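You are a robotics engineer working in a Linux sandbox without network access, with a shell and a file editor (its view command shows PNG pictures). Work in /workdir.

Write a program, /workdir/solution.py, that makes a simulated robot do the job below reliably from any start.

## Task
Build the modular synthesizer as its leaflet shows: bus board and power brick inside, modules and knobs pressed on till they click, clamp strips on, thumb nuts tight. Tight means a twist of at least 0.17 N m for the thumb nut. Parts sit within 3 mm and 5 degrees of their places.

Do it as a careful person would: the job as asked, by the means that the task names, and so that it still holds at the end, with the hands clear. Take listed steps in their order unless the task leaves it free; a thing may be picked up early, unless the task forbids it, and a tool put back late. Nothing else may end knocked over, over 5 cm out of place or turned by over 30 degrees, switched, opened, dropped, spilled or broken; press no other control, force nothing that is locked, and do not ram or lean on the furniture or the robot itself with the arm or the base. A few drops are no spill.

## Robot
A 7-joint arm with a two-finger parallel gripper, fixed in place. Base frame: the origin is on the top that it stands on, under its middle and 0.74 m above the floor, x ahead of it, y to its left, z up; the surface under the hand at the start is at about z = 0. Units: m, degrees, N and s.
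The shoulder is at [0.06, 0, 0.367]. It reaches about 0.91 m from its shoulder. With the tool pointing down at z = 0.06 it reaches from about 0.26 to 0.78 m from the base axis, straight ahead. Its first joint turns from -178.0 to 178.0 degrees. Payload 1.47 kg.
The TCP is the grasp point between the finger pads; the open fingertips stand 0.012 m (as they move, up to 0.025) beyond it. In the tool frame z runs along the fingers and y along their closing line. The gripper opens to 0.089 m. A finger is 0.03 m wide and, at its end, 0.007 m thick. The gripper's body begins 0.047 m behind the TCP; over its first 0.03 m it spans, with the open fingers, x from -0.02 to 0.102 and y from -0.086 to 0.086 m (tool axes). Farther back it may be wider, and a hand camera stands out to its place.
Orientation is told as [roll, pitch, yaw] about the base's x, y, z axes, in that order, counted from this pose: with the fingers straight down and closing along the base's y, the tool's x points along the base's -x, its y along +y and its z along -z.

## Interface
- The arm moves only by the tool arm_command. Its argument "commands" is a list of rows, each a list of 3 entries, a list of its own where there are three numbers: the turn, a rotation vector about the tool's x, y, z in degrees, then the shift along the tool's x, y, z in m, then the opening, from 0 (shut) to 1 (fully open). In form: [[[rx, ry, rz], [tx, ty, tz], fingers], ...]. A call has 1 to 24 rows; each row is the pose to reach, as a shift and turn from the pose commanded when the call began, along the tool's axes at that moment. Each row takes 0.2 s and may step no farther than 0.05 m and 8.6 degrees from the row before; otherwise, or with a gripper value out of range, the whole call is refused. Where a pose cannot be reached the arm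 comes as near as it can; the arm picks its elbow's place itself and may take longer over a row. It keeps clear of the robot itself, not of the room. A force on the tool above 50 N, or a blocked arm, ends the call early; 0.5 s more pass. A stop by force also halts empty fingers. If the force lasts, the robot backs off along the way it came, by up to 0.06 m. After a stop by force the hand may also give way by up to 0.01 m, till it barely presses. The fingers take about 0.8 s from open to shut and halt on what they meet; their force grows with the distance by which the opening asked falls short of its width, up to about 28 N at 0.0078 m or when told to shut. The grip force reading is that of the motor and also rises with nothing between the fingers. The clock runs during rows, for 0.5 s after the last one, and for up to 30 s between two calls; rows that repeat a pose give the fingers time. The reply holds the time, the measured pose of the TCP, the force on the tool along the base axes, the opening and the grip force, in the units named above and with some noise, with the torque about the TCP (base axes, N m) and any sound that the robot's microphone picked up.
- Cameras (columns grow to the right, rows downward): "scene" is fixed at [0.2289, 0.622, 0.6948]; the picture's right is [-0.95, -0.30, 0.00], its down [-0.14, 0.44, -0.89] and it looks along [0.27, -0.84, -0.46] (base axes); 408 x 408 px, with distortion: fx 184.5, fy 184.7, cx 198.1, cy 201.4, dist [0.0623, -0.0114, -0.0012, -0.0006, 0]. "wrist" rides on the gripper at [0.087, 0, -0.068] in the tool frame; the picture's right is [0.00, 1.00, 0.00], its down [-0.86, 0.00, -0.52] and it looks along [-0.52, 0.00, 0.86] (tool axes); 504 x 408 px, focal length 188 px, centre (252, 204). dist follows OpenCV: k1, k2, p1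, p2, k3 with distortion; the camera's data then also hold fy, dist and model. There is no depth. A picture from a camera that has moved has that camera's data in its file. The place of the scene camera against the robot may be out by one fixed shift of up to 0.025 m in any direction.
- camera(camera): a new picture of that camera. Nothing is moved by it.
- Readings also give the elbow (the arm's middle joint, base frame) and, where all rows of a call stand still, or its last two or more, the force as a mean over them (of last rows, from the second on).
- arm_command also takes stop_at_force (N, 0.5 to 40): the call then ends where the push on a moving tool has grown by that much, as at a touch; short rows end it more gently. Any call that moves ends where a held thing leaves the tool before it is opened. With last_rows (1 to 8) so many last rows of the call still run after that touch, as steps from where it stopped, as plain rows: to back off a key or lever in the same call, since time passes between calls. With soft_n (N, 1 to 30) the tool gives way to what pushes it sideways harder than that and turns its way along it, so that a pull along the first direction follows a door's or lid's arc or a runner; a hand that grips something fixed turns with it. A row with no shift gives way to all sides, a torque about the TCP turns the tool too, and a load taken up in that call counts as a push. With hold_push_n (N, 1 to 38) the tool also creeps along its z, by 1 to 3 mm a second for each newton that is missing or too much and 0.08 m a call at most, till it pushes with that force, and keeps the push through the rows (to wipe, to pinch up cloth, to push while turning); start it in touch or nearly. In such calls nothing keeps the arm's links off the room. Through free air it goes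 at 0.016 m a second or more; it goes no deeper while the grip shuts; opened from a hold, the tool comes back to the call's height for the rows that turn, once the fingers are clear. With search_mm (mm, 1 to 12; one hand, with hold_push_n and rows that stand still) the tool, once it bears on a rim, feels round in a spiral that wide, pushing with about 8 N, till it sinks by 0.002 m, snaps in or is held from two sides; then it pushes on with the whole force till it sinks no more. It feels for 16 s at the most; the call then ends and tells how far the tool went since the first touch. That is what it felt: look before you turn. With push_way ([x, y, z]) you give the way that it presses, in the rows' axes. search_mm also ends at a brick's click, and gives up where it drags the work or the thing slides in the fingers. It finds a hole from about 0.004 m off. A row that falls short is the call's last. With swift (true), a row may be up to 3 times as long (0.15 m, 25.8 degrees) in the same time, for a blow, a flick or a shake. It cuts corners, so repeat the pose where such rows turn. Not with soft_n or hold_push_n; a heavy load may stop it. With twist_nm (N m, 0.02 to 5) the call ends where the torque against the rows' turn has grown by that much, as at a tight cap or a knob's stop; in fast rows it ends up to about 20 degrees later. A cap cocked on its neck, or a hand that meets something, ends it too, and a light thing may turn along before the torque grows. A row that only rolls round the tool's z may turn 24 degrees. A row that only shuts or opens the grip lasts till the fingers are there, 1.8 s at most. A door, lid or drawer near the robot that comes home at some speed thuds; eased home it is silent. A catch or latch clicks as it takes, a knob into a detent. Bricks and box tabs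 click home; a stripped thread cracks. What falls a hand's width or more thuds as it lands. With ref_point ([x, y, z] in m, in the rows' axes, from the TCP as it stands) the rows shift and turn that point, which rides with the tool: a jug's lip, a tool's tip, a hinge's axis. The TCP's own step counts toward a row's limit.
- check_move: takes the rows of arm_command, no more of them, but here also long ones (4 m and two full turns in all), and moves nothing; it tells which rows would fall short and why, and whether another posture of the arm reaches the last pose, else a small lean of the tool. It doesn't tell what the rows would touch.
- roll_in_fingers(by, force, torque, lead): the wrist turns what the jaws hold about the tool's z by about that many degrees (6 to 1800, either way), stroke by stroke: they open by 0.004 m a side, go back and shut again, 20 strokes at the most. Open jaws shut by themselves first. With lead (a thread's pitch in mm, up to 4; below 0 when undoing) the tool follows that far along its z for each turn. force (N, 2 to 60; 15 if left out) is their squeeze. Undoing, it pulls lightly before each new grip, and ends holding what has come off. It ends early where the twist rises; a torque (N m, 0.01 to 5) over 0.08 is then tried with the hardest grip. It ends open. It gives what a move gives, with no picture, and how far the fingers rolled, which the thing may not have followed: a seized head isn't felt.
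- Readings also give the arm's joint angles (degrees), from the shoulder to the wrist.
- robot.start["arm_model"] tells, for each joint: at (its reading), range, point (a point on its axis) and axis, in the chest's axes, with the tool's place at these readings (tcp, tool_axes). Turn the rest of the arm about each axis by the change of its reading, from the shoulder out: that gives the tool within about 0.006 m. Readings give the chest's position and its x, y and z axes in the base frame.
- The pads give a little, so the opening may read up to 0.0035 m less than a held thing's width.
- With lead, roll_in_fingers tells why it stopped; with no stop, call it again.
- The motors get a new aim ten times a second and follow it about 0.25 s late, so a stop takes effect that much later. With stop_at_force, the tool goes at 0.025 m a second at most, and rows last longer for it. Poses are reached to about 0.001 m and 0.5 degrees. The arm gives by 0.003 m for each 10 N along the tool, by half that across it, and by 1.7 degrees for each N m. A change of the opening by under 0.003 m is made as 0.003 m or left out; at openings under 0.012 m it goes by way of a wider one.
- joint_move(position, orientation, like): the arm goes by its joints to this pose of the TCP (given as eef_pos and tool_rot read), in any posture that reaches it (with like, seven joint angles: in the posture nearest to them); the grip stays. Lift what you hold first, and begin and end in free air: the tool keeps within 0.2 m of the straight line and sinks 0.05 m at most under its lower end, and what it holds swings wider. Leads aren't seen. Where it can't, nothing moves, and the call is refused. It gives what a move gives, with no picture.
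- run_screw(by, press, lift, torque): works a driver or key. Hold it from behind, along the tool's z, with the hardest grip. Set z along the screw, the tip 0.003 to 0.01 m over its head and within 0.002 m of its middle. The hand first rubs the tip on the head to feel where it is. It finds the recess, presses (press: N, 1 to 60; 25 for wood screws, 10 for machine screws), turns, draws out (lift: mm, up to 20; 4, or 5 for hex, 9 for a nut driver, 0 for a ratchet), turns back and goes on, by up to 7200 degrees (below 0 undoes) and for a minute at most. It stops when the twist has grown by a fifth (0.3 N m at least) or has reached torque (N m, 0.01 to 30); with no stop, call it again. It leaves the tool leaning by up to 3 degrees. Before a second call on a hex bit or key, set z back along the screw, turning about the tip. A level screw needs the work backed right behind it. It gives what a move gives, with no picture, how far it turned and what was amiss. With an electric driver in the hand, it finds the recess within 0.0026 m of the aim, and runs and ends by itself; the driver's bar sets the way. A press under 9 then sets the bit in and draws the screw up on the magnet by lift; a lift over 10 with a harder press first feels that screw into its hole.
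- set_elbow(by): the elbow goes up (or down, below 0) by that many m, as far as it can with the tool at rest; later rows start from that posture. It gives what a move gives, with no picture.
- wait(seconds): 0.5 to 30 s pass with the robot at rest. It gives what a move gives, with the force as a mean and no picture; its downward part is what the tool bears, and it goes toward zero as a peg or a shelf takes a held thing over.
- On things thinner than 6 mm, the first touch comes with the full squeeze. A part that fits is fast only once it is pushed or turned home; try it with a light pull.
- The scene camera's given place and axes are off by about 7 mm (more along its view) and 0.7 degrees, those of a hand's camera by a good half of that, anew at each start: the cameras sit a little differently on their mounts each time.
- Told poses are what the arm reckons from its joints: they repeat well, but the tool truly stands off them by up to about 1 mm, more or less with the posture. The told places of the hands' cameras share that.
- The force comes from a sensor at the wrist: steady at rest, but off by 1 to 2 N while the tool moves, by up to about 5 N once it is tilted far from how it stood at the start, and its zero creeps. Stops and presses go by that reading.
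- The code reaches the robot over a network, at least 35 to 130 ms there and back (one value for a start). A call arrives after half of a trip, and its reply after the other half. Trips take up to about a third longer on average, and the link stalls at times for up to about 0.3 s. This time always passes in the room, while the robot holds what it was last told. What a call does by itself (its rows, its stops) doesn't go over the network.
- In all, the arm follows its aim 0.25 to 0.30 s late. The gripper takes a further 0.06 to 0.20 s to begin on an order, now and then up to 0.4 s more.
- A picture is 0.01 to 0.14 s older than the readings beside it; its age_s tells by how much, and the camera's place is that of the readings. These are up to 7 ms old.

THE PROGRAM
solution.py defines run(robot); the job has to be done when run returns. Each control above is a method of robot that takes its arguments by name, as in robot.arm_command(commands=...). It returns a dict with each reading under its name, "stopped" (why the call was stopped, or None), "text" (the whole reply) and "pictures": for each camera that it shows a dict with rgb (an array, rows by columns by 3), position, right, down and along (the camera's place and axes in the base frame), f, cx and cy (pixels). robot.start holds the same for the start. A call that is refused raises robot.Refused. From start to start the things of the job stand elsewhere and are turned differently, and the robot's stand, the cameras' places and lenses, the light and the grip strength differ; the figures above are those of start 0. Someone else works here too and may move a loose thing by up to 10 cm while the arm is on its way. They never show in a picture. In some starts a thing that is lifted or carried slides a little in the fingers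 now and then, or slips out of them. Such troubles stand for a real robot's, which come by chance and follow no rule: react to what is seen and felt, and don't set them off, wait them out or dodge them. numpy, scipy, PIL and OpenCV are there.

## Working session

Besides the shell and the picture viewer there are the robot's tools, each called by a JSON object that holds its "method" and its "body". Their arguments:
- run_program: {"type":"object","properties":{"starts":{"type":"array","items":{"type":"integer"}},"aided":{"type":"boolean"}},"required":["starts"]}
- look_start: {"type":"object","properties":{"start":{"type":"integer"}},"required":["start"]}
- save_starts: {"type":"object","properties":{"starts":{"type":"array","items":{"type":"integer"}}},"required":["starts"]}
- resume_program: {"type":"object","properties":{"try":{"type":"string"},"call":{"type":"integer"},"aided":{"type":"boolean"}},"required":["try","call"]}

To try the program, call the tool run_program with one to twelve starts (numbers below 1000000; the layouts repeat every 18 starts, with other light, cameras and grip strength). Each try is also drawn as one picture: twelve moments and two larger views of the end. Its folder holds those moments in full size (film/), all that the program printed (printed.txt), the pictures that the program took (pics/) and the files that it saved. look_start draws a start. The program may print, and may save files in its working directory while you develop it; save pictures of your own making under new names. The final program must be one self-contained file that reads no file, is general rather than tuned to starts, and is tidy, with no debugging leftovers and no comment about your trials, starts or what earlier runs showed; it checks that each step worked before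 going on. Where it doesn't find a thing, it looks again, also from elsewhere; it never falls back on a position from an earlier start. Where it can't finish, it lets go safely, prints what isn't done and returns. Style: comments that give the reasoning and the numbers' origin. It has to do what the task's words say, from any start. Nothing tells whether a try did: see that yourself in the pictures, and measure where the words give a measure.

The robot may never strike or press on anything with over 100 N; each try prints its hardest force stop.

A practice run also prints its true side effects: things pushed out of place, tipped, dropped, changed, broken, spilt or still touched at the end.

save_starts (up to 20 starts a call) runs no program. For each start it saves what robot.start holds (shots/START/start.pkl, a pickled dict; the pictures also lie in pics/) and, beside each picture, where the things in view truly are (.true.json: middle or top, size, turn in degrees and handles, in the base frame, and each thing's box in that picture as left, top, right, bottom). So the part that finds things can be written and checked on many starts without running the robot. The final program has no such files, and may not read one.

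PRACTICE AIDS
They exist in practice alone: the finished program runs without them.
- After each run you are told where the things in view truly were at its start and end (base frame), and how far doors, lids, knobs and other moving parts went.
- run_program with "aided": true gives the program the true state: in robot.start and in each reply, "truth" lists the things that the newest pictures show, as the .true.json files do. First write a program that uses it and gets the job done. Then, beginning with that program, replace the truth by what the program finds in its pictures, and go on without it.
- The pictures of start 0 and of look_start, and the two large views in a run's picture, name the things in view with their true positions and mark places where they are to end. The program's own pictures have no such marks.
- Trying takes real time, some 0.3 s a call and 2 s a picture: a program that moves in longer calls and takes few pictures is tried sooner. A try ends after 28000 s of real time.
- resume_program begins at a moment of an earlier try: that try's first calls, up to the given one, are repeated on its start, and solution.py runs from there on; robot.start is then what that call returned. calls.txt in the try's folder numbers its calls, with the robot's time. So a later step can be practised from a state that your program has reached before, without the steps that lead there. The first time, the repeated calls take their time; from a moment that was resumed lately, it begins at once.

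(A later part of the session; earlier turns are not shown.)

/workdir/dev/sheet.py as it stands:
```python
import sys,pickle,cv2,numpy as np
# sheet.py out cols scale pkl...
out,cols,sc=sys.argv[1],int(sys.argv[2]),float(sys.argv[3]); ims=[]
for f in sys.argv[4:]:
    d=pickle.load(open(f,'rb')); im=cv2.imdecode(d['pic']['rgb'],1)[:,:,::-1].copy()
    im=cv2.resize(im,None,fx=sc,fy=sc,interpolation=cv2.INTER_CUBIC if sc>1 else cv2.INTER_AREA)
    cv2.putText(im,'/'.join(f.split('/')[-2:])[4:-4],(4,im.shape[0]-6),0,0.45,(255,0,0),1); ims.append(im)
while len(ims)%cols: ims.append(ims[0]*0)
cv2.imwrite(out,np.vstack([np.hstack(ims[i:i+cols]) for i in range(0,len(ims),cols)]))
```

```bash
cd /workdir; python3 dev/sheet.py v/a.png 3 1.2 runs/008_start0/v02[3-9]*.pkl runs/008_start0/v03[01]*.pkl && echo ok; sed -n '/98.1 === install red/,/155.5 === done/p' runs/008_start0/log.txt | cut -c1-330
```

```text
ok
  98.1 === install red module [-81.   0.  28.] real 103 cpu 16
 102.6    #44 arm_17 [-237.6 -124.9 96.9 y-170.7] F [-0.2, -0.3, 0.5] w 55.3 [-24  70  10  45 -11  65  20] 
 102.6    #45 v18 locate
 102.6 confirm red module True [0.96, 0.94] [-296.6 -132.5 4.8 y-0.0] moved [1.  0.1]
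 102.6 take red module tool on part [2.6 -0.0 55.4 y180.0 T18.0] open 30 tool [774.6 -278.5 60.4 y-45.4 T18.0]
 105.2    #46 arm_7 [-283.8 -132.4 91.3 y-179.9 T18.0] F [0.2, -0.3, 0.7] w 30.0 [-22  67   5  57 -18  41  37] 
 105.2    #47 v19 take
 105.2 confirm red module True [0.91, 0.87] [-296.3 -132.7 4.6 y0.1] moved [0.5 0.1]
 108.3    #48 arm_10 [-293.4 -132.6 60.3 y-179.9 T17.9] F [0.1, -0.1, 0.3] w 30.0 [-22  74   4  49 -18  42  36] 
 109.7    #49 arm_2 [-293.7 -132.7 60.6 y-179.9 T17.9] F [0.6, 0.1, 0.4] w 22.0 [-22  74   4  49 -18  42  36] 
 112.7    #50 arm_12 [-78.6 -0.4 143.8 y179.9 T18.2] F [0.2, -0.3, -0.1] w 22.0 [-25  20  -1 132 -27  12  45] 
 112.7    #51 v20 carry
 112.7 load red module [0.76, 0.86] [-0.22 -0.19  0.01] [ 0.23 -0.52  0.14]
 112.7 case True 0.79 [474.2 -161.2 -0.7 y134.6]
 117.9    #52 arm_18 [-78.8 0.3 87.0 y180.0 T18.8] F [0.2, -0.7, -0.6] w 22.0 [-18  29  -9 130 -32   4  52] stopped in row 16: TOUCH
 117.9 lowered True off [-0.07 -0.24  2.05]
 119.5    #53 arm_5 [-78.4 -0.4 145.2 y-179.9 T18.5] F [0.1, 0.1, -0.5] w 22.0 [-24  20  -2 132 -27  13  45] 
 119.5    #54 v21 carry
 119.5 load red module [0.84, 0.86] [0.12 0.05 0.21] [ 0.02 -0.09 -0.02]
 119.5 case True 0.76 [474.3 -161.0 -1.0 y134.7]
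 124.7    #55 arm_18 [-79.1 0.5 87.5 y-179.5 T18.3] F [0.0, -0.8, -0.1] w 22.0 [-18  29  -9 130 -31   4  50] stopped in row 16: TOUCH
 124.7 lowered True off [ 0.12 -0.72  2.43]
 141.9    #56 arm_4 hold_p=8 search=4 [-78.7 5.1 86.4 y-179.8 T19.7] F [10.1, -5.0, 3.1] w 22.0 [-17  29 -11 132 -30   0  49] the tool went since the first touch: [-0.0042, -0.0029, 0.0]
 143.8    #57 arm_2 [-78.7 5.0 86.0 y-179.9 T19.8] F [0.2, 0.0, 0.1] w 25.2 [-17  29 -11 132 -30   0  49] 
 144.8    #58 arm_2 [-60.8 8.3 110.1 y-179.7 T18.3] F [0.3, 0.1, 0.3] w 25.2 [-19  23  -8 136 -29   4  47] 
 144.8    #59 v22 install
 144.8 case True 0.68 [472.4 -162.5 -0.7 y133.7]
 144.8 sits red module True 0.9 [-0.9 0.2 1.1 y0.8 T0.6]
 147.0    #60 arm_7 [-81.7 0.0 112.0 y-165.0 T0.3] F [0.2, -0.2, 0.2] w 25.2 [-38  29  12 117 -11  35  14] 
 148.4    #61 arm_2 [-81.7 0.0 112.0 y-165.0 T0.3] F [0.1, -0.2, 0.2] w 0.0 [-38  29  12 117 -11  35  14] 
 150.6    #62 arm_7 [-81.3 0.2 97.4 y-165.0 T0.3] F [0.1, -0.1, 0.5] w 0.0 [-37  31  12 117 -12  33  14] stopped in row 7: TOUCH
 150.6 lowered True off [-0.25 -0.09  0.25]
 152.5    #63 arm_7 hold_p=15 [-82.6 -0.6 97.2 y-165.1] F [-5.2, 2.6, 15.8] w 0.0 [-37  31  12 117 -12  33  14] 
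 154.6    #64 arm_7 hold_p=23 [-81.8 -0.5 96.4 y-165.0] F [-9.2, 4.8, 22.9] w 0.0 [-37  31  12 117 -12  32  14] heard: snap
 155.5    #65 arm_1 [-81.4 -0.4 125.5 y-165.0] F [-0.2, -0.2, 0.5] w 0.0 [-38  27  13 117 -10  36  13] 
 155.5 === done red module [-81.   0.  28.] real 182 cpu 17
```

View /workdir/v/a.png

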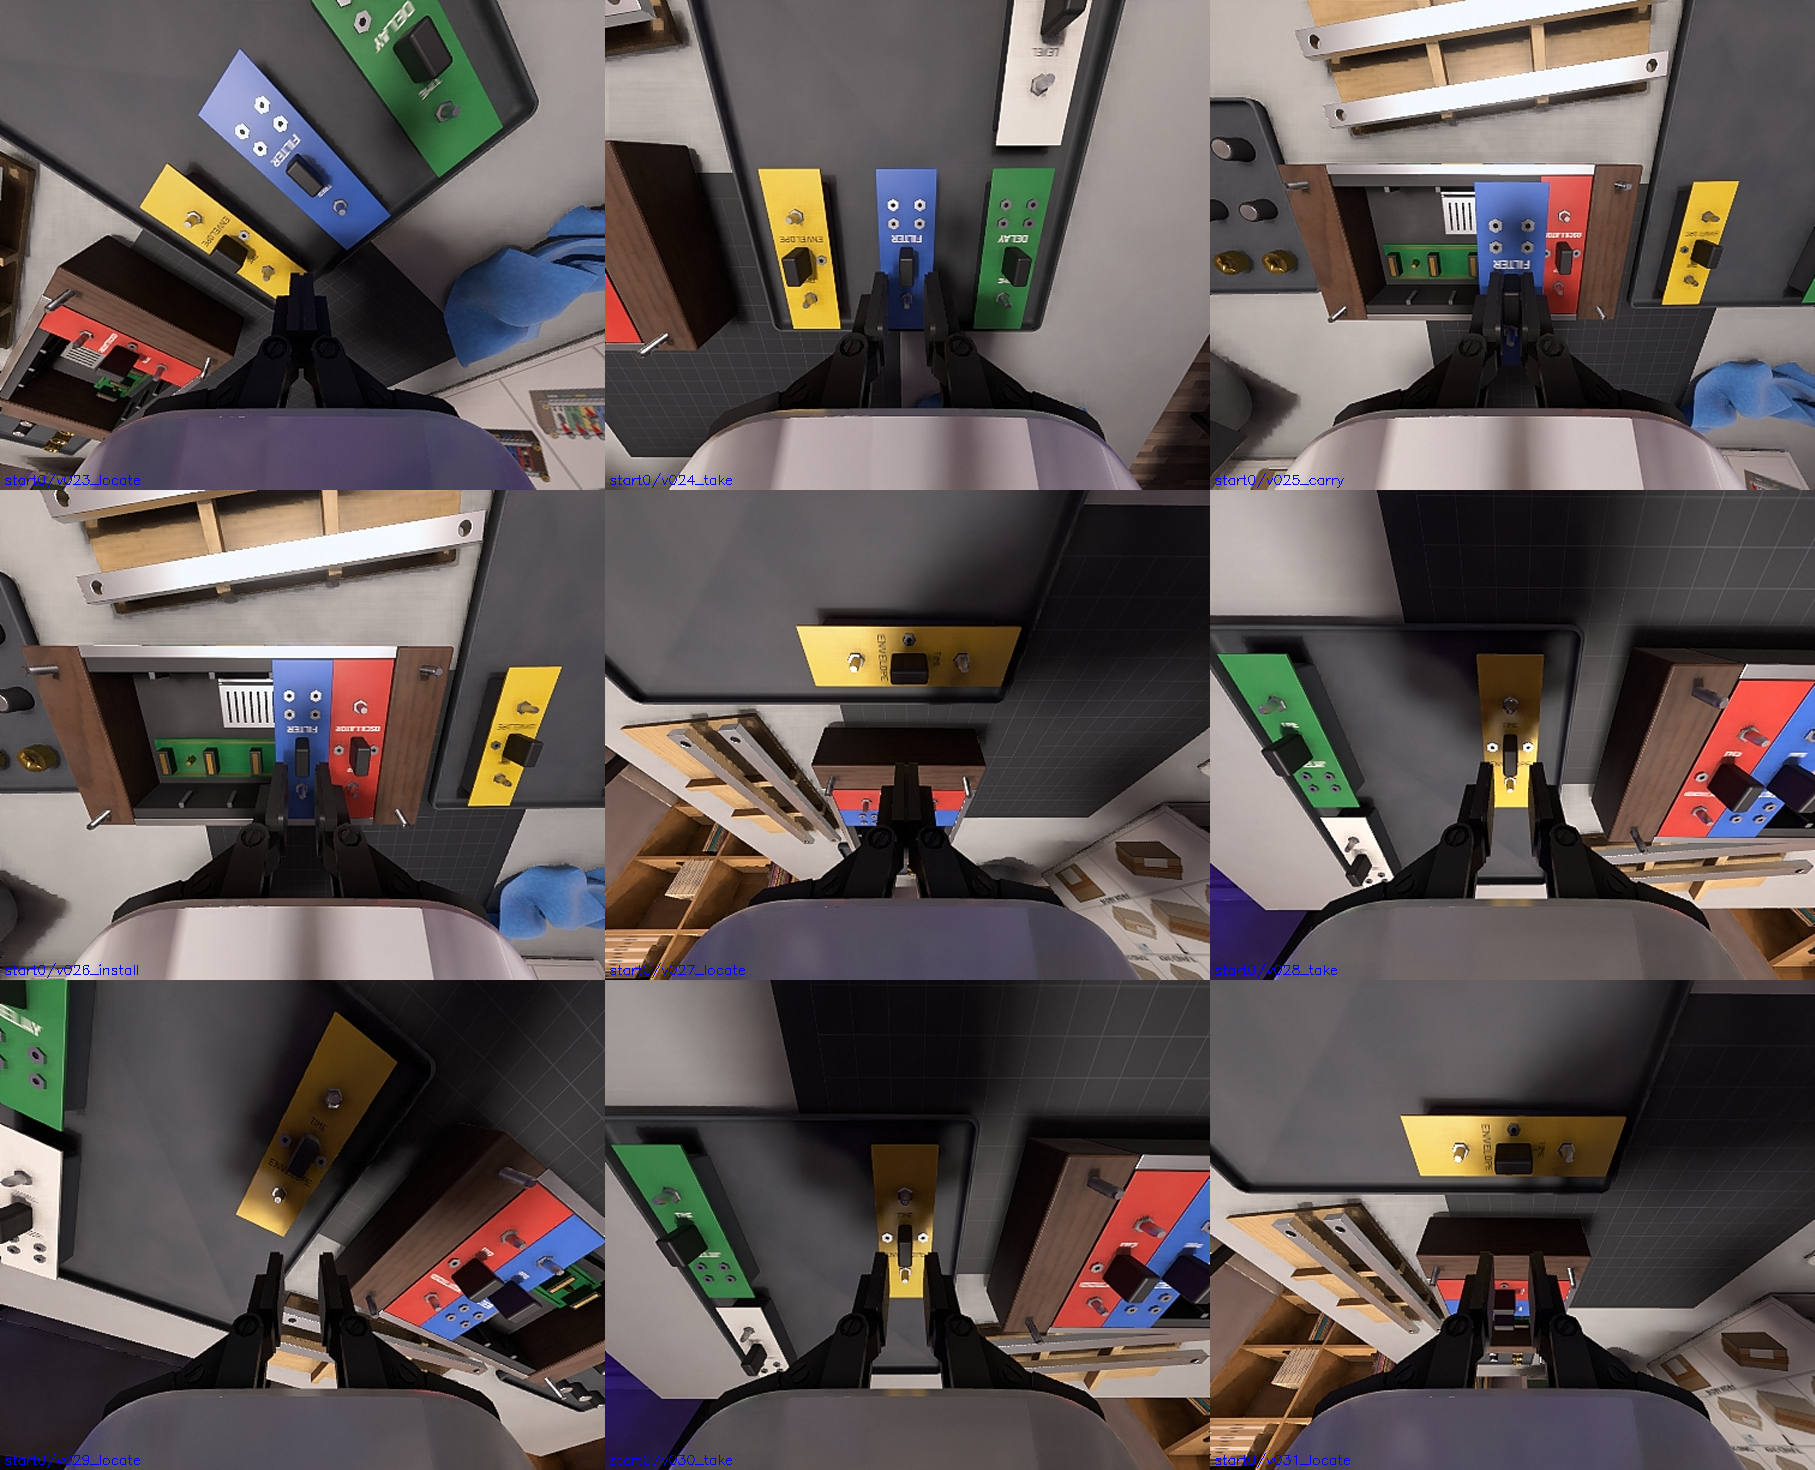

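```bash
cd /workdir; grep -v '^ *[0-9.]* *#' runs/008_start8/log.txt | cut -c1-900 | grep -v 'confirm.*True' | cut -c1-1200
```

```text
  24.6 calibrated [-0.06  4.32 -5.99] [ 0.41 -0.44  0.89] [220.7 -400.3 -0.1 y89.4]
  83.8 survey pow0.98[-220.7 -141.3 6.4 y-0.4] red0.98[-295.6 -142.8 4.2 y-0.4] blu0.98[-294.5 0.1 3.8 y-0.4] yel0.99[-208.5 2.8 5.9 y11.7] gre0.99[-370.8 0.3 4.5 y-0.4] whi1.00[-371.8 -141.8 5.5 y-0.4] cla0.54[-399.5 -79.7 18.8 y-90.5] cla0.53[-173.9 -94.1 -6.0 y89.5] cla0.95[-11.7 -169.5 18.7 y1.2] cla0.59[378.9 14.7 3.0 y86.2] thu0.85[208.8 57.6 1.8 y-89.4] thu0.83[259.2 52.7 0.9 y-89.4] thu0.83[361.0 43.3 -1.9 y-89.4] thu0.78[307.9 45.8 8.4 y-89.4] kno0.99[303.0 -8.5 3.4 y-89.4] kno0.99[253.0 -3.5 4.1 y-89.4] kno0.99[203.3 1.5 4.5 y-89.4] kno0.99[346.7 -68.4 5.2 y-89.4] kno0.98[297.0 -63.3 5.5 y-89.4] kno0.98[247.0 -58.1 8.9 y-89.4] kno0.98[198.1 -53.2 8.2 y-89.4] cla0.62[139.8 87.5 16.3 y2.9] cla0.61[399.0 -310.4 11.4 y0.3 T17.7] cla0.57[113.7 -314.3 -1.8 y-0.0] cla0.62[-318.4 -307.0 18.4 y-0.3 T15.4] cla0.67[-15.3 -106.5 7.3 y1.0 T36.2] tra0.86[-296.9 -71.3 0.1 y-0.4] tra0.96[278.7
  83.8 === install bus board [ 0 26 13] real 85 cpu 20
 132.9 survey pow0.98[-220.7 -141.3 6.4 y-0.4] red0.98[-295.6 -142.8 4.2 y-0.4] blu0.98[-294.5 0.1 3.8 y-0.4] yel0.99[-208.5 2.8 5.9 y11.7] gre0.99[-370.8 0.3 4.5 y-0.4] whi1.00[-371.8 -141.8 5.5 y-0.4] cla0.54[-399.5 -79.7 18.8 y-90.5] cla0.53[-173.9 -94.1 -6.0 y89.5] cla0.95[-11.7 -169.5 18.7 y1.2] cla0.59[378.9 14.7 3.0 y86.2] thu0.85[208.8 57.6 1.8 y-89.4] thu0.83[259.2 52.7 0.9 y-89.4] thu0.83[361.0 43.3 -1.9 y-89.4] thu0.78[307.9 45.8 8.4 y-89.4] kno0.99[303.0 -8.5 3.4 y-89.4] kno0.99[253.0 -3.5 4.1 y-89.4] kno0.99[203.3 1.5 4.5 y-89.4] kno0.99[346.7 -68.4 5.2 y-89.4] kno0.98[297.0 -63.3 5.5 y-89.4] kno0.98[247.0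 -58.1 8.9 y-89.4] kno0.98[198.1 -53.2 8.2 y-89.4] cla0.62[139.8 87.5 16.3 y2.9] cla0.61[399.0 -310.4 11.4 y0.3 T17.7] cla0.57[113.7 -314.3 -1.8 y-0.0] cla0.62[-318.4 -307.0 18.4 y-0.3 T15.4] cla0.67[-15.3 -106.5 7.3 y1.0 T36.2] bus0.57[87.3 -247.7 3.9 y21.7] tra0.86[-296.9
 135.9 confirm bus board False [0.57, 0.21] [87.3 -247.7 3.9 y21.7] moved [0. 0.]
 135.9 note bus0.59[88.4 -251.0 6.5 y20.6 T7.4]
 146.8 take bus board tool on part [0.0 0.0 29.4 y90.0] open 20 tool [476.3 -313.8 36.4 y20.2 T7.6]
 166.3 load bus board [0.48, 0.62] [-0.19 -0.09  0.95] [-0.25  0.66  0.2 ]
 166.3 case True 0.91 [220.7 -400.7 -0.0 y89.4]
 172.2 lowered True off [-0.62  0.48  0.97]
 174.5 case True 0.87 [220.4 -400.8 0.3 y89.4]
 174.5 sits bus board True 0.63 [-0.1 0.3 -0.6 y-0.4 T0.5]
 174.5 === done bus board [ 0 26 13] real 175 cpu 39
 174.5 === install power brick [  0 -26   8] real 175 cpu 39
 178.4 take power brick tool on part [0.0 0.0 31.1 y90.0] open 60 tool [359.3 -621.1 35.7 y-1.0]
 191.3 load power brick [0.61, 0.99] [ 0.17  0.6  -0.57] [0.   0.33 0.25]
 191.3 case True 0.85 [220.5 -400.2 -0.3 y89.3]
 197.2 lowered True off [-0.16 -0.12  4.67]
 198.8 load power brick [0.58, 0.99] [0.67 0.16 2.88] [0.03 0.23 0.18]
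 198.8 case True 0.83 [220.5 -400.3 -0.3 y89.3]
 205.0 lowered True off [ 0.33 -0.5   1.57]
 207.4 case True 0.7 [220.4 -399.9 -0.0 y89.5]
 207.4 sits power brick True 0.97 [-0.8 -0.4 0.7 y-0.3 T0.7]
 207.4 === done power brick [  0 -26   8] real 211 cpu 40
 207.4 === install red module [-81.   0.  28.] real 211 cpu 40
 211.7 take red module tool on part [1.4 -0.0 54.2 y180.0 T10.0] open 30 tool [360.0 -695.5 59.0 y-91.0 T10.0]
 222.1 load red module [0.73, 0.81] [-0.32 -0.23  0.23] [ 0.34 -0.23 -0.08]
 222.1 case True 0.74 [221.6 -399.8 -0.2 y89.3]
 227.6 lowered True off [ 0.06 -0.64  0.64]
 230.3 case True 0.67 [221.3 -399.2 -1.4 y89.5]
 230.3 sits red module True 0.96 [-1.2 -0.1 1.3 y-0.2 T0.3]
 235.9 lowered True off [0.13 0.45 0.95]
 240.9 === done red module [-81.   0.  28.] real 251 cpu 41
 240.9 === install blue module [-41.   0.  28.] real 251 cpu 41
 244.0 take blue module tool on part [0.0 0.0 51.9 y90.0] open 20 tool [217.6 -695.2 56.2 y179.1]
 254.9 load blue module [0.77, 0.86] [-1.3  -0.19  0.76] [ 0.14 -0.16  0.4 ]
 254.9 case True 0.8 [221.1 -400.5 0.1 y89.5]
 260.5 lowered True off [ 0.19 -0.04  0.21]
 262.8 case True 0.73 [220.8 -400.5 0.2 y89.5]
 262.8 sits blue module True 0.94 [-0.4 1.3 1.1 y-0.1]
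 266.9 lowered True off [-0.04 -0.58 -0.26]
 273.9 === done blue module [-41.   0.  28.] real 292 cpu 42
 273.9 === install yellow module [ 0.  0. 28.] real 292 cpu 42
 278.2 take yellow module tool on part [0.0 0.0 51.9 y90.0] open 20 tool [214.5 -608.9 56.8 y-168.8]
 289.6 load yellow module [0.61, 0.89] [ 0.2  -0.15  2.57] [-0.11 -0.42  0.37]
 289.6 case True 0.84 [220.4 -400.5 0.2 y89.5]
 295.3 lowered True off [ 0.06 -0.18  0.29]
 297.5 case True 0.66 [220.6 -400.5 0.4 y89.5]
 297.5 sits yellow module True 0.98 [0.1 -0.1 0.2 y-0.4]
 301.7 lowered True off [ 0.28 -0.53 -0.43]
 308.6 === done yellow module [ 0.  0. 28.] real 336 cpu 43
 308.6 === install green module [41.  0. 28.] real 336 cpu 43
 313.0 take green module tool on part [2.6 -0.0 55.4 y180.0 T18.0] open 30 tool [217.1 -768.6 59.8 y-91.0 T18.0]
 324.1 load green module [0.6, 0.86] [-0.01 -0.46 -0.19] [ 0.27 -0.32  0.18]
 324.1 case True 0.84 [220.7 -399.9 1.0 y89.2]
 329.6 lowered True off [-0.2  -0.06 -0.57]
 332.3 case True 0.78 [220.5 -400.5 1.3 y89.3]
 332.3 sits green module True 0.93 [0.0 -0.1 0.8 y0.6]
 338.9 lowered True off [-0.18  0.15 -1.26]
 341.9 === done green module [41.  0. 28.] real 372 cpu 45
 341.9 === install white module [81.  0. 28.] real 372 cpu 45
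 345.3 take white module tool on part [6.6 -0.0 55.9 y180.0 T39.0] open 30 tool [359.3 -765.9 60.6 y-90.9 T39.0]
 358.4 load white module [0.62, 0.9] [-0.2  -0.47  0.09] [0.4  0.42 0.44]
 358.4 case True 0.88 [220.7 -399.5 0.7 y89.5 T0.3]
 363.9 lowered True off [-0.4  -0.4  -0.24]
 366.0 case True 0.77 [220.2 -399.3 0.1 y89.6 T0.4]
 366.0 sits white module True 0.95 [-0.2 -0.1 1.0 y0.2 T0.4]
 373.3 lowered True off [-0.3  -0.14 -0.13]
 380.2 === done white module [81.  0. 28.] real 419 cpu 47
 380.2 === install clamp strip [ 0. 58. 50.] real 419 cpu 47
 383.2 take clamp strip tool on part [20.3 -0.0 27.0 y-0.0] open 26 tool [389.8 -434.8 45.3 y-89.4]
 394.1 load clamp strip [0.51, 0.79] [ 0.07 -0.05  0.14] [0.   0.07 0.55]
 394.1 case True 0.9 [220.5 -401.0 0.9 y89.5 T0.3]
 399.1 lowered True off [ 0.77 -0.08  0.19]
 401.3 case True 0.78 [220.1 -400.9 1.1 y89.5 T0.3]
 401.3 sits clamp strip True 0.9 [0.6 -1.0 -0.6 y0.1]
 401.3 === done clamp strip [ 0. 58. 50.] real 442 cpu 48
 401.3 === install clamp strip [  0. -58.  50.] real 442 cpu 48
 405.3 confirm clamp strip False [0.67, 0.17] [-14.8 -107.0 5.9 y1.0 T36.3] moved [0. 0.]
 405.3 note cla0.93[-13.6 -122.8 17.2 y1.1 T0.3]
 413.6 take clamp strip tool on part [20.3 -0.0 27.0 y-0.0] open 26 tool [342.9 -435.5 45.2 y-89.4]
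 424.0 load clamp strip [0.52, 0.85] [-0.46 -0.32  1.54] [0.   2.79 0.4 ]
 424.0 case True 0.89 [221.2 -399.7 0.1 y89.3 T0.4]
 428.3 lowered True off [ 0.14 -0.22  3.78]
 429.8 load clamp strip [0.75, 0.85] [ 0.03  0.04 -0.13] [0.   0.01 0.1 ]
 429.8 case True 0.88 [220.7 -399.6 0.1 y89.3 T0.3]
 434.3 lowered True off [-0.19 -0.34  3.66]
 439.6 case True 0.74 [221.3 -399.8 0.2 y89.2 T0.4]
 439.6 sits clamp strip True 0.83 [0.1 0.5 -0.3 y0.4]
 439.6 === done clamp strip [  0. -58.  50.] real 486 cpu 50
 439.6 === install thumb nut [-122.   58.   58.] real 486 cpu 50
 444.4 take thumb nut tool on part [2.6 -0.0 31.8 y-0.0 T18.0] open 30 tool [169.6 -190.9 37.8 y0.0 T18.0]
 463.8 load thumb nut [0.81, 0.8] [-0.12 -0.12  0.15] [-0.    0.21 -0.01]
 463.8 case True 0.85 [221.6 -401.7 -0.0 y89.4]
 468.0 lowered True off [-0.55  0.34  0.87]
 470.2 case True 0.83 [221.7 -401.3 -0.1 y89.6]
 470.2 sits thumb nut True 0.77 [0.7 0.6 0.3 y-0.0]
 472.3 case True 0.85 [221.9 -401.4 0.3 y89.5]
 599.8 === done thumb nut [-122.   58.   58.] real 691 cpu 53
 599.8 === install thumb nut [122. -58.  58.] real 691 cpu 53
 599.8 !! Once more: no place to look from.
 599.8 !! Once more: no place to look from.
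 599.8 !! Once more: no place to look from.
 599.8 !! Once more: no place to look from.
 599.8 !! Once more: no place to look from.
 599.8 !! Once more: no place to look from.
 599.8 !! Once more: no place to look from.
 599.8 !! Stopped: the thumb nut could not be fitted.
 603.8 !! Not fitted: thumb nut, thumb nut, thumb nut, knob, knob, knob, knob, knob, knob, knob
```

```bash
cd /workdir; sed -n '/=== install thumb/,$p' runs/008_start8/log.txt | cut -c1-620 | head -40
```

```text
 439.6 === install thumb nut [-122.   58.   58.] real 486 cpu 50
 444.4    #205 arm_19 [209.3 5.3 85.3 y90.0 T0.6] F [0.0, 0.1, 0.0] w 21.2 [ 49  18 -81 168  63  20  88] 
 444.4    #206 v65 locate
 444.4 confirm thumb nut True [0.86, 0.72] [208.1 56.9 5.2 y-89.2 T0.4] moved [4.6 0. ]
 444.4 take thumb nut tool on part [2.6 -0.0 31.8 y-0.0 T18.0] open 30 tool [169.6 -190.9 37.8 y0.0 T18.0]
 451.2    #207 arm_24 [217.9 39.3 114.4 y-96.1 T17.6] F [0.1, -0.1, -0.3] w 30.4 [  81   14 -123  168    3   34  -40] 
 452.9    #208 arm_3 [207.9 45.0 67.2 y-89.4 T18.6] F [0.3, 0.2, 0.0] w 30.4 [  66  -14 -123  163  -56   33   -4] 
 452.9    #209 v66 take
 452.9 confirm thumb nut True [0.7, 0.75] [207.8 56.4 4.0 y-89.2 T0.4] moved [1.3 0. ]
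 456.2    #210 arm_10 [207.7 53.3 35.3 y-89.3 T18.6] F [0.0, -0.2, 0.0] w 30.4 [  72  -25 -135  160  -74   35    8] 
 457.8    #211 arm_2 [207.7 53.3 35.3 y-89.3 T18.6] F [-0.1, -0.1, 0.4] w 24.5 [  72  -25 -135  160  -74   35    8] 
 463.8    #212 arm_24 [-124.8 57.8 121.4 y-179.9 T17.8] F [0.2, 0.1, -0.8] w 24.5 [-52  48 -37  90  31  71  -9] 
 463.8    #213 v67 carry
 463.8 load thumb nut [0.81, 0.8] [-0.12 -0.12  0.15] [-0.    0.21 -0.01]
 463.8 case True 0.85 [221.6 -401.7 -0.0 y89.4]
 468.0    #214 arm_18 [-124.8 58.7 95.6 y-179.9 T18.1] F [0.4, 0.0, 0.0] w 23.9 [-53  51 -36  90  32  69  -9] stopped in row 16: TOUCH
 468.0 lowered True off [-0.55  0.34  0.87]
 469.2    #215 arm_2 [-124.8 58.8 95.5 y180.0 T18.0] F [0.1, -0.1, 0.0] w 29.2 [-53  51 -36  90  32  69  -9] 
 470.2    #216 arm_2 [-135.2 58.4 126.6 y180.0 T17.9] F [0.1, 0.2, -0.3] w 29.2 [-53  49 -37  87  31  73  -8] 
 470.2    #217 v68 install
 470.2 case True 0.83 [221.7 -401.3 -0.1 y89.6]
 470.2 sits thumb nut True 0.77 [0.7 0.6 0.3 y-0.0]
 472.3    #218 arm_5 [-122.2 57.7 123.3 y-165.0] F [0.0, -0.4, -0.5] w 32.0 [-44  36 -37 112  32  43 -25] 
 472.3    #219 v69 tighten
 472.3 case True 0.85 [221.9 -401.4 0.3 y89.5]
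 474.9    #220 arm_3 [-122.2 58.0 90.9 y-164.9] F [0.2, -0.4, -0.2] w 32.0 [-46  40 -34 112  35  39 -27] 
 538.5    #221 roll0 [-121.3 59.1 88.9 y14.4 T0.7] F [0.4, 0.0, 0.3] w 36.7 [-32  50 -52 110  55  49 142] fingers rolled: 1080.0 | strokes: 7
 598.8    #222 roll0 [-120.9 58.3 87.6 y-6.0 T0.6] F [0.3, 0.2, -0.3] w 36.0 [-31  51 -53 110  56  49 162] fingers rolled: 920.0 | strokes: 6
 599.8    #223 arm_2 [-120.7 58.7 119.7 y-6.0 T0.6] F [0.3, 0.5, -0.2] w 32.0 [-28  48 -57 111  53  52 164] 
 599.8 === done thumb nut [-122.   58.   58.] real 691 cpu 53
 599.8 === install thumb nut [122. -58.  58.] real 691 cpu 53
 599.8 !! Once more: no place to look from.
 599.8 !! Once more: no place to look from.
 599.8 !! Once more: no place to look from.
 599.8 !! Once more: no place to look from.
 599.8 !! Once more: no place to look from.
 599.8 !! Once more: no place to look from.
 599.8 !! Once more: no place to look from.
 599.8 !! Stopped: the thumb nut could not be fitted.
 603.8    #224 arm_3 [-119.9 58.9 219.7 y-6.0 T0.8] F [0.6, 0.2, 0.1] w 88.7 [-21  39 -68 110  42  60 169] 
```

```bash
cd /workdir; grep -v '^ *[0-9.]* *#' runs/008_start4/log.txt | sed -n '1,2p' | cut -c1-1500;  grep -v '^ *[0-9.]* *#' runs/008_start4/log.txt | grep 'load\|lowered\|sits\|False' | cut -c1-150 | head -40; sed -n '/=== install clamp/,$p' runs/008_start4/log.txt | cut -c1-220 | head -70
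```

```text
  24.2 calibrated [ 3.02 -1.45 -2.98] [ 0.14 -0.39  0.16] [220.8 -350.5 -0.1 y89.4]
  80.3 survey pow0.80[-241.0 -125.8 15.2 y-79.0] red0.97[-303.5 -143.1 6.9 y-2.5] blu0.96[-296.8 -1.4 5.4 y-2.5] gre0.98[-372.5 2.0 5.1 y-2.6] whi0.99[-378.9 -139.1 8.5 y-2.6] cla0.77[-183.8 -100.4 0.2 y90.3 T35.8] cla0.90[24.4 -184.0 18.9 y-2.6] thu0.85[361.3 30.3 -0.9 y-89.4] thu0.84[310.4 30.3 -0.9 y-89.4] thu0.77[207.9 29.2 3.1 y-89.4] thu0.75[258.5 29.6 2.0 y-89.4] kno0.95[257.4 -26.8 11.2 y-89.4] kno0.95[208.7 -27.0 13.5 y-89.4] kno0.94[307.6 -26.6 6.5 y-89.4] kno0.90[358.0 -81.4 5.1 y-89.4] kno0.88[257.2 -80.5 14.7 y-89.4] kno0.87[208.8 -80.3 14.1 y-89.4] kno0.87[307.3 -81.1 7.8 y-89.4] bus0.57[-82.2 -241.5 10.1 y-18.1 T7.8] tra0.90[-299.5 -73.8 0.2 y-2.6] tra0.98[283.9 -26.3 -0.1 y-0.1]
 100.8 load bus board [0.34, 0.57] [-0.1   0.27 -0.17] [-0.69 -0.21  0.38]
 107.0 lowered True off [-0.03  0.79  0.77]
 109.2 sits bus board True 0.6 [0.2 -0.3 0.2 y0.1 T0.5]
 124.5 load power brick [0.69, 0.94] [-2.02  0.42 -0.63] [ 0.1  -7.35  0.13]
 126.3 load power brick [0.76, 0.99] [1.86 0.17 0.64] [0.07 5.98 0.24]
 128.2 load power brick [0.99, 0.99] [0.02 0.01 0.  ] [0.03 0.35 0.04]
 134.5 lowered True off [ 0.53 -0.26  2.35]
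 136.1 load power brick [0.94, 0.96] [0.12 0.15 0.05] [ 0.03  0.38 -0.01]
 142.4 lowered True off [0.13 0.21 1.84]
 144.6 sits power brick True 0.96 [0.7 -0.0 1.4 y0.1 T1.1]
 160.7 load red module [0.72, 0.79] [-0.6  -0.12  0.18] [ 0.02 -0.25  0.15]
 166.1 lowered True off [ 0.01 -0.72  0.  ]
 168.3 sits red module True 0.91 [-1.3 0.9 0.0 y-0.2]
 172.1 lowered True off [-0.05 -0.15 -0.87]
 190.3 load blue module [0.74, 0.74] [-0.07  0.02  0.27] [-0.01 -0.27  0.2 ]
 196.0 lowered True off [-0.28 -0.07  0.4 ]
 198.2 sits blue module True 0.93 [-0.4 -0.1 -0.1 y-0.1]
 202.1 lowered True off [-0.21 -0.72 -0.38]
 248.5 load yellow module [0.62, 0.63] [ 0.21 -0.15 -0.  ] [ 0.05 -0.53  0.03]
 254.0 lowered True off [-0.25  0.03  0.23]
 256.2 sits yellow module True 0.95 [0.1 -0.1 0.5 y-0.6 T0.4]
 260.3 lowered True off [-0.09 -0.21 -0.42]
 278.7 load green module [0.67, 0.77] [ 0.03 -0.12  0.23] [ 0.31  0.21 -0.03]
 284.2 lowered True off [-0.73  0.2  -1.27]
 286.8 sits green module True 0.88 [0.2 0.1 0.4 y-0.2 T0.5]
 293.0 lowered True off [ 0.34 -0.54 -0.68]
 315.5 load white module [0.65, 0.75] [ 0.04 -0.13  0.56] [ 0.28 -0.    0.11]
 320.8 lowered True off [-0.25 -0.51 -0.48]
 322.9 sits white module True 0.86 [0.0 -0.3 0.1 y-0.1 T0.7]
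 329.6 lowered True off [-0.27 -0.36 -0.47]
 360.8 confirm clamp strip False [0.09] [-2.3 57.9 -0.7 y179.9 T0.6] moved [0. 0.]
 380.1 load clamp strip [0.57, 0.91] [0.28 0.03 0.08] [ 0.   -0.05  0.42]
 384.8 lowered True off [-0.02 -0.22  0.18]
 387.0 sits clamp strip True 0.84 [-0.4 -0.2 -0.3 y-0.1]
 410.6 confirm clamp strip False [0.45, 0.32] [-178.9 -89.2 -17.5 y87.3] moved [0. 0.]
 417.1 confirm clamp strip False [0.57, 0.3] [-188.2 -179.9 2.9 y88.4 T25.3] moved [0. 0.]
 332.5 === install clamp strip [ 0. 58. 50.] real 372 cpu 36
 335.7    #159 arm_13 [-132.1 -108.3 118.0 y176.9 T0.6] F [0.0, 0.2, 0.1] w 0.0 [  86  -39 -144  108  -32   44   54] 
 335.7    #160 v51 locate
 335.7 confirm clamp strip True [0.66, 0.72] [-187.3 -94.2 0.2 y87.4 T44.4] moved [ 7.5 10.4]
 335.7 !! Once more: there is no way to take the clamp strip.
 341.6    #161 arm_22 [35.7 -138.3 139.1 y-102.7 T0.6] F [0.0, 0.0, 0.2] w 0.0 [  73  -25 -121  135  -36   38   -7] 
 341.6    #162 v52 locate
 341.6 confirm clamp strip True [0.83, 0.91] [22.8 -183.9 16.4 y-2.8 T0.6] moved [1.  0.1]
 341.6 take clamp strip tool on part [20.3 -0.0 27.0 y-0.0] open 26 tool [403.2 -348.9 45.5 y-93.3]
 346.2    #163 arm_19 [2.7 -182.9 74.8 y177.2 T0.6] F [-0.3, 0.0, 0.0] w 26.0 [ 101  -36 -147  122  -36   32   73] 
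 346.2    #164 v53 take
 346.2 confirm clamp strip True [0.91, 0.93] [22.9 -183.8 16.5 y177.2 T0.6] moved [0.3 0. ]
 349.2    #165 arm_9 [2.7 -183.3 43.2 y177.2 T0.6] F [-0.3, 0.1, 0.3] w 26.0 [ 103  -40 -151  120  -40   30   76] 
 350.6    #166 arm_2 [2.7 -183.3 43.2 y177.2 T0.6] F [0.1, 0.0, 0.0] w 16.0 [ 103  -40 -151  120  -40   30   76] 
 354.3    #167 arm_17 [-22.9 57.3 115.2 y179.9 T0.4] F [0.0, -0.2, 0.4] w 0.0 [  56  -15 -134  146  -26   24   35] stopped in row 16: the held thing left the tool
 355.7    #168 arm_4 [-22.8 57.2 115.0 y179.9 T0.4] F [-0.1, 0.0, 0.1] w 0.0 [  56  -15 -134  146  -26   25   35] 
 355.7 !! Once more: the clamp strip slipped out of the fingers.
 360.8    #169 arm_22 [-3.4 105.3 121.3 y-88.4 T0.7] F [0.0, -0.2, 0.0] w 0.0 [  23  -17 -110  151  -37   28  -55] 
 360.8    #170 v54 locate
 360.8 confirm clamp strip False [0.09] [-2.3 57.9 -0.7 y179.9 T0.6] moved [0. 0.]
 360.8 note cla0.83[-57.9 137.9 34.7 y-71.0 T12.8]
 365.6    #171 arm_18 [-12.3 151.9 157.0 y-161.7 T0.5] F [0.0, -0.1, 0.1] w 0.0 [  20    5 -108  152    9   30  -24] 
 365.6    #172 v55 locate
 365.6 confirm clamp strip True [0.97, 0.93] [-57.6 136.6 32.8 y-70.8 T14.1] moved [2.3 2. ]
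 365.6 take clamp strip tool on part [20.3 -0.0 27.0 y-0.0] open 26 tool [57.5 -412.6 54.6 y-161.2 T14.5]
 370.0    #173 arm_18 [-64.8 169.6 84.7 y109.4 T14.1] F [0.1, 0.0, 0.0] w 26.0 [  38  -28 -138  138  -12   24   69] 
 370.0    #174 v56 take
 370.0 confirm clamp strip True [0.95, 0.93] [-57.8 137.0 33.1 y109.1 T14.1] moved [0.5 0.4]
 373.2    #175 arm_10 [-65.4 161.9 54.7 y109.0 T14.3] F [0.1, 0.1, 0.2] w 26.0 [  43  -33 -144  137  -15   20   72] 
 374.6    #176 arm_2 [-65.4 162.0 54.7 y109.0 T14.2] F [-0.3, 0.7, 1.4] w 16.0 [  43  -33 -144  137  -15   20   72] 
 380.1    #177 arm_24 [-20.0 58.2 115.4 y179.9] F [0.1, -0.2, -0.8] w 16.0 [  62  -13 -139  147  -20   24   30] 
 380.1    #178 v57 carry
 380.1 load clamp strip [0.57, 0.91] [0.28 0.03 0.08] [ 0.   -0.05  0.42]
 380.1 case True 0.82 [220.5 -351.2 0.9 y89.4]
 384.8    #179 arm_18 [-20.1 58.0 77.4 y-179.5] F [-0.1, 0.1, 0.8] w 16.0 [  68  -21 -148  144  -33   20   39] stopped in row 17: TOUCH
 384.8 lowered True off [-0.02 -0.22  0.18]
 386.0    #180 arm_2 [-20.0 58.0 77.4 y-179.5] F [-0.2, 0.0, 0.1] w 21.3 [  68  -21 -148  145  -33   20   40] 
 387.0    #181 arm_2 [-19.5 57.6 109.1 y-179.5] F [0.2, 0.1, 0.0] w 21.3 [  61  -15 -140  146  -24   24   33] 
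 387.0    #182 v58 install
 387.0 case True 0.71 [220.4 -351.1 0.9 y89.4]
 387.0 sits clamp strip True 0.84 [-0.4 -0.2 -0.3 y-0.1]
 387.0 === done clamp strip [ 0. 58. 50.] real 428 cpu 39
 387.0 === install clamp strip [  0. -58.  50.] real 428 cpu 39
 392.9    #183 arm_24 [-195.5 -95.1 131.1 y176.4 T29.8] F [0.1, 0.0, 0.2] w 21.3 [  96  -79 -128   34  -34  103   37] 
 392.9    #184 v59 locate
 392.9 confirm clamp strip True [0.75, 0.9] [-187.5 -88.9 9.5 y87.1 T49.9] moved [9.4 5.3]
 392.9 !! Once more: there is no way to take the clamp strip.
 399.2    #185 arm_24 [-133.1 -95.6 128.8 y175.3] F [-0.1, 0.0, -0.2] w 21.3 [  58  -74 -100  104  -76   76   74] 
 400.2    #186 arm_2 [-133.0 -95.7 128.6 y175.4] F [-0.1, 0.2, 0.1] w 21.3 [  58  -74 -100  104  -76   76   75] 
 400.2    #187 v60 locate
 400.2 confirm clamp strip True [0.87, 0.79] [-186.9 -88.5 9.3 y87.2 T49.1] moved [0.7 0.8]
 400.2 !! Once more: there is no way to take the clamp strip.
 404.9    #188 arm_19 [-88.5 -123.6 88.9 y160.5 T30.0] F [0.0, 0.2, 0.1] w 21.3 [  64  -77 -103  123 -113   86  120] 
 404.9    #189 v61 locate
 404.9 confirm clamp strip True [0.45, 0.45] [-178.9 -89.2 -17.5 y87.3] moved [28.  49.2]
 404.9 !! Once more: there is no way to take the clamp strip.
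 410.6    #190 arm_22 [-162.0 -92.5 112.7 y175.7 T15.2] F [0.1, 0.0, 0.2] w 21.3 [ 67 -88 -93  81 -74  95  63] 
 410.6    #191 v62 locate
 410.6 confirm clamp strip False [0.45, 0.32] [-178.9 -89.2 -17.5 y87.3] moved [0. 0.]
 410.6 note cla0.57[-188.2 -179.9 2.9 y88.4 T25.3]
 417.1    #192 arm_24 [-136.5 -179.8 123.4 y-177.0] F [0.2, 0.0, 0.2] w 21.3 [ 72 -98 -82  92 -98  98  71] 
 417.1    #193 v63 locate
 417.1 confirm clamp strip False [0.57, 0.3] [-188.2 -179.9 2.9 y88.4 T25.3] moved [0. 0.]
 417.1 note cla0.54[-185.1 -96.2 2.2 y86.9 T26.2]
 422.8    #194 arm_22 [-133.5 -101.4 122.8 y176.0] F [0.2, 0.0, 0.1] w 21.3 [ 58 -97 -84 103 -96  97  75] 
 422.8    #195 v64 locate
 422.8 confirm clamp strip True [0.59, 0.6] [-188.0 -97.7 13.0 y87.2 T47.8] moved [11.2 21.7]
 422.8 !! Once more: there is no way to take the clamp strip.
 428.2    #196 arm_21 [-105.9 -105.0 116.1 y176.3 T14.9] F [0.2, 0.0, -0.1] w 21.3 [  53  -98  -88  120 -111   94   86] 
 428.2    #197 v65 locate
```

```bash
cd /workdir; grep -v '^ *[0-9.]* *#' runs/008_start14/log.txt | cut -c1-1100 | head -48; tail -8 runs/008_start8/calls.txt | cut -c1-400
```

```text
  23.8 calibrated [-5.25 -2.78 -1.96] [ 0.39 -0.27  0.05] [220.2 -351.5 -0.0 y89.8]
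  83.6 survey pow0.88[-234.9 -169.7 12.4 y42.5] red0.92[-297.8 -131.7 7.3 y0.1] blu0.91[-297.5 9.7 5.9 y0.3] yel0.91[-223.4 9.2 7.9 y0.1] gre0.91[-372.9 9.7 5.9 y-0.0] whi0.97[-372.9 -131.2 8.5 y0.0] kno0.57[-148.0 -135.3 2.6 y-89.8] bus0.57[-69.8 -263.4 13.5 y-4.5 T46.4] cla0.82[-22.3 -181.3 18.8 y1.5] cla0.59[-4.1 -81.6 21.9 y0.2] thu0.89[363.0 28.2 -1.0 y-89.8] thu0.84[311.4 28.7 -1.9 y-89.8] thu0.79[259.3 27.8 2.2 y-89.8] kno0.78[209.3 -29.8 15.9 y-89.8] kno0.75[308.7 -28.9 5.5 y-89.8] cla0.49[232.5 242.2 20.6 y-89.7] thu0.62[208.1 26.6 6.8 y-89.8] kno0.81[259.2 -31.2 1.2 y-89.8] cla0.50[402.4 -307.4 11.1 y0.5 T39.5] kno0.75[208.5 -80.9 0.7 y-89.8] kno0.75[259.2 -80.7 0.4 y-89.8] kno0.73[358.3 -84.9 6.0 y-89.8] kno0.71[309.3 -83.9 5.3 y-89.8] kno0.48[101.4 -127.6 0.7 y-89.8] cla0.54[-187.4 -56.4 18.6 y-87.1] kno0.52[186.0 -32.9 33.2 y-89.8] tra0.96[-296.3 -61.0 -0.5 y-0.0] tra0.98[282.3 -28.9 0.6 y0.1]
  83.6 === install bus board [ 0 26 13] real 87 cpu 24
  88.1 confirm bus board True [0.5, 0.57] [-69.0 -264.1 15.3 y-4.4 T44.2] moved [2.1 2.3]
  88.1 take bus board tool on part [-0.0 -2.5 32.8 y90.0 T18.0] open 20 tool [505.0 -423.2 40.6 y-4.3 T26.3]
  93.0 confirm bus board True [0.54, 0.48] [-68.8 -264.1 15.3 y175.4 T43.4] moved [0.2 1. ]
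 105.4 load bus board [0.38, 0.57] [ 0.03  0.6  -0.76] [-0.18 -0.5  -0.07]
 105.4 case True 0.91 [219.4 -351.4 0.2 y89.8]
 111.3 lowered True off [ 0.22 -0.6   0.78]
 113.5 case True 0.83 [219.5 -351.4 -0.2 y89.9]
 113.5 sits bus board True 0.58 [-0.7 -0.1 0.7 y-0.1 T0.5]
 113.5 === done bus board [ 0 26 13] real 120 cpu 31
 113.5 === install power brick [  0 -26   8] real 120 cpu 31
 117.3 confirm power brick True [0.8, 0.98] [-230.3 -173.9 6.1 y42.2 T3.9] moved [9.  3.9]
 117.3 take power brick tool on part [-0.0 -2.8 35.3 y90.0 T25.0] open 60 tool [388.9 -585.4 41.2 y42.3 T28.8]
 122.4 confirm power brick True [0.95, 0.98] [-230.6 -172.7 4.9 y-137.4] moved [1.7 3.9]
 130.8 load power brick [0.16, 0.98] [ 0.81  1.   -0.09] [-0.02 -1.01 -0.01]
 130.8 case True 0.86 [219.6 -351.4 0.1 y89.9]
 137.0 lowered True off [-0.19 -0.92  1.33]
 139.2 case True 0.7 [219.1 -351.8 -0.1 y89.9]
 139.2 sits power brick True 0.93 [0.6 0.3 0.5 y-0.2 T0.5]
 139.2 === done power brick [  0 -26   8] real 145 cpu 32
 139.2 === install red module [-81.   0.  28.] real 145 cpu 32
 143.9 confirm red module True [0.88, 0.89] [-296.8 -132.2 6.7 y0.0] moved [2.  0.1]
 143.9 take red module tool on part [0.0 0.0 51.9 y90.0] open 20 tool [350.7 -648.8 57.8 y179.9]
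 148.3 confirm red module True [0.86, 0.84] [-296.2 -132.1 6.0 y-0.1] moved [0.9 0.1]
 155.7 load red module [0.62, 0.84] [-0.9  -0.22  1.69] [ 0.03 -0.48 -0.33]
 155.7 case True 0.62 [220.6 -351.0 -0.0 y89.9 T0.5]
 161.0 lowered True off [ 0.22  0.05 -0.99]
 165.3 case False 0.5 [220.0 -351.1 0.0 y89.8]
 165.3 !! Once more: the red module is not seen in its seat.
 170.2 confirm red module False [0.6] [-81.1 -1.0 28.3 y-0.1 T0.8] moved [0. 0.]
 170.2 note
 210.3 survey blu0.91[-297.9 9.6 6.4 y0.3] yel0.91[-223.7 9.1 8.3 y0.1] gre0.91[-373.3 9.6 6.6 y-0.0] whi0.97[-373.3 -131.3 9.2 y0.0] kno0.57[-148.5 -135.4 2.8 y-89.8] cla0.82[-22.7 -181.5 18.7 y1.5] cla0.59[-4.5 -81.8 21.8 y0.2] thu0.89[362.6 27.9 -1.7 y-89.8] thu0.84[311.1 28.4 -2.5 y-89.8] thu0.79[258.9 27.5 1.7 y-89.8] kno0.78[208.9 -30.0 15.5 y-89.8] kno0.75[308.3 -29.2 4.9 y-89.8] cla0.49[232.3 242.0 20.2 y-89.7] thu0.62[207.7 26.3 6.3 y-89.8] kno0.81[258.8 -31.4 0.7 y-89.8] cla0.50[401.9 -307.7 10.2 y0.5 T39.5] kno0.75[208.1 -81.1 0.3 y-89.8] kno0.75[258.8 -81.0 -0.1 y-89.8] kno0.73[357.9 -85.1 5.2 y-89.8] kno0.71[308.9 -84.2 4.7 y-89.8] kno0.48[101.0 -127.8 0.5 y-89.8] cla0.54[-187.8 -56.6 18.9 y-87.2] kno0.52[185.6 -33.1 32.8 y-89.8] red0.84[-81.8 -0.8 29.4 y-0.7] tra0.96[-296.7 -61.1 0.0 y-0.0] tra0.98[282.0 -29.1 0.0 y0.1]
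 214.6 confirm red module True [0.81, 0.86] [-81.6 -0.2 29.9 y-0.7] moved [0.8 0. ]
 214.6 take red module tool on part [0.0 0.0 51.9 y90.0] open 20 tool [219.9 -432.7 81.7 y179.2]
 218.6 confirm red module True [0.88, 0.86] [-81.4 0.2 29.5 y-0.6] moved [0.6 0.1]
 224.5 load red module [0.72, 0.79] [0.22 0.05 0.37] [-0.07 -0.3  -0.25]
 224.5 case True 0.6 [221.0 -350.9 -0.3 y90.0 T0.4]
 229.9 lowered True off [-0.08  0.29  1.47]
 234.3 case False 0.48 [220.6 -351.1 0.0 y90.1]
 234.3 !! Once more: the red module is not seen in its seat.
 239.2 confirm red module False [0.53] [-80.6 -0.0 30.3 y-0.0 T0.3] moved [0. 0.]
 239.2 note
 279.1 survey blu0.91[-297.9 11.4 6.4 y0.0] yel0.91[-223.7 10.6 8.3 y-0.2] gre0.91[-373.3 11.7 6.6 y-0.3] whi0.97[-373.9 -129.2 9.2 y-0.2] kno0.57[-149.0 -134.2 2.8 y-90.1] cla0.82[-23.4 -180.7 18.7 y1.3] cla0.59[-4.8 -81.1 21.8 y-0.1] thu0.89[362.7 27.2 -1.7 y-90.1] thu0.84[311.1 27.9 -2.5 y-90.1] thu0.79[259.0 27.2 1.7 y-90.1] kno0.78[208.8 -30.2 15.5 y-90.1] kno0.75[308.1 -29.7 4.9 y-90.1] cla0.49[233.2 241.7 20.2 y-89.9] thu0.62[207.8 26.2 6.3 y-90.1] kno0.81[258.7 -31.8 0.7 y-90.1] cla0.50[400.7 -308.6 10.2 y0.2 T39.5] kno0.75[207.7 -81.3 0.3 y-90.1] kno0.75[258.4 -81.3 -0.1 y-90.1] kno0.73[357.6 -85.8 5.2 y-90.1] kno0.71[308.5 -84.7 4.7 y-90.1] kno0.48[100.5 -127.5 0.5 y-90.1] cla0.54[-188.0 -55.2 18.9 y-87.4] kno0.52[185.5 -33.2 32.8 y-90.1] red0.89[-81.8 -0.5 28.8 y-0.4] tra0.96[-297.0 -59.3 0.0 y-0.2] tra0.98[281.8 -29.6 0.0 y-0.1]
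 283.7 confirm red module True [0.89, 0.91] [-81.6 -0.1 29.5 y-0.4] moved [0.8 0. ]
 283.7 take red module tool on part [0.0 0.0 51.9 y90.0] open 20 tool [220.8 -432.6 81.4 y179.7]
 287.7 confirm red module True [0.91, 0.89] [-81.5 -0.1 29.5 y-0.3] moved [0.1 0.1]
217 470.3 s camera
218 472.3 s arm_command
219 472.4 s camera
220 474.9 s arm_command
221 538.5 s roll_in_fingers
222 598.8 s roll_in_fingers
223 599.8 s arm_command
224 603.8 s arm_command
```

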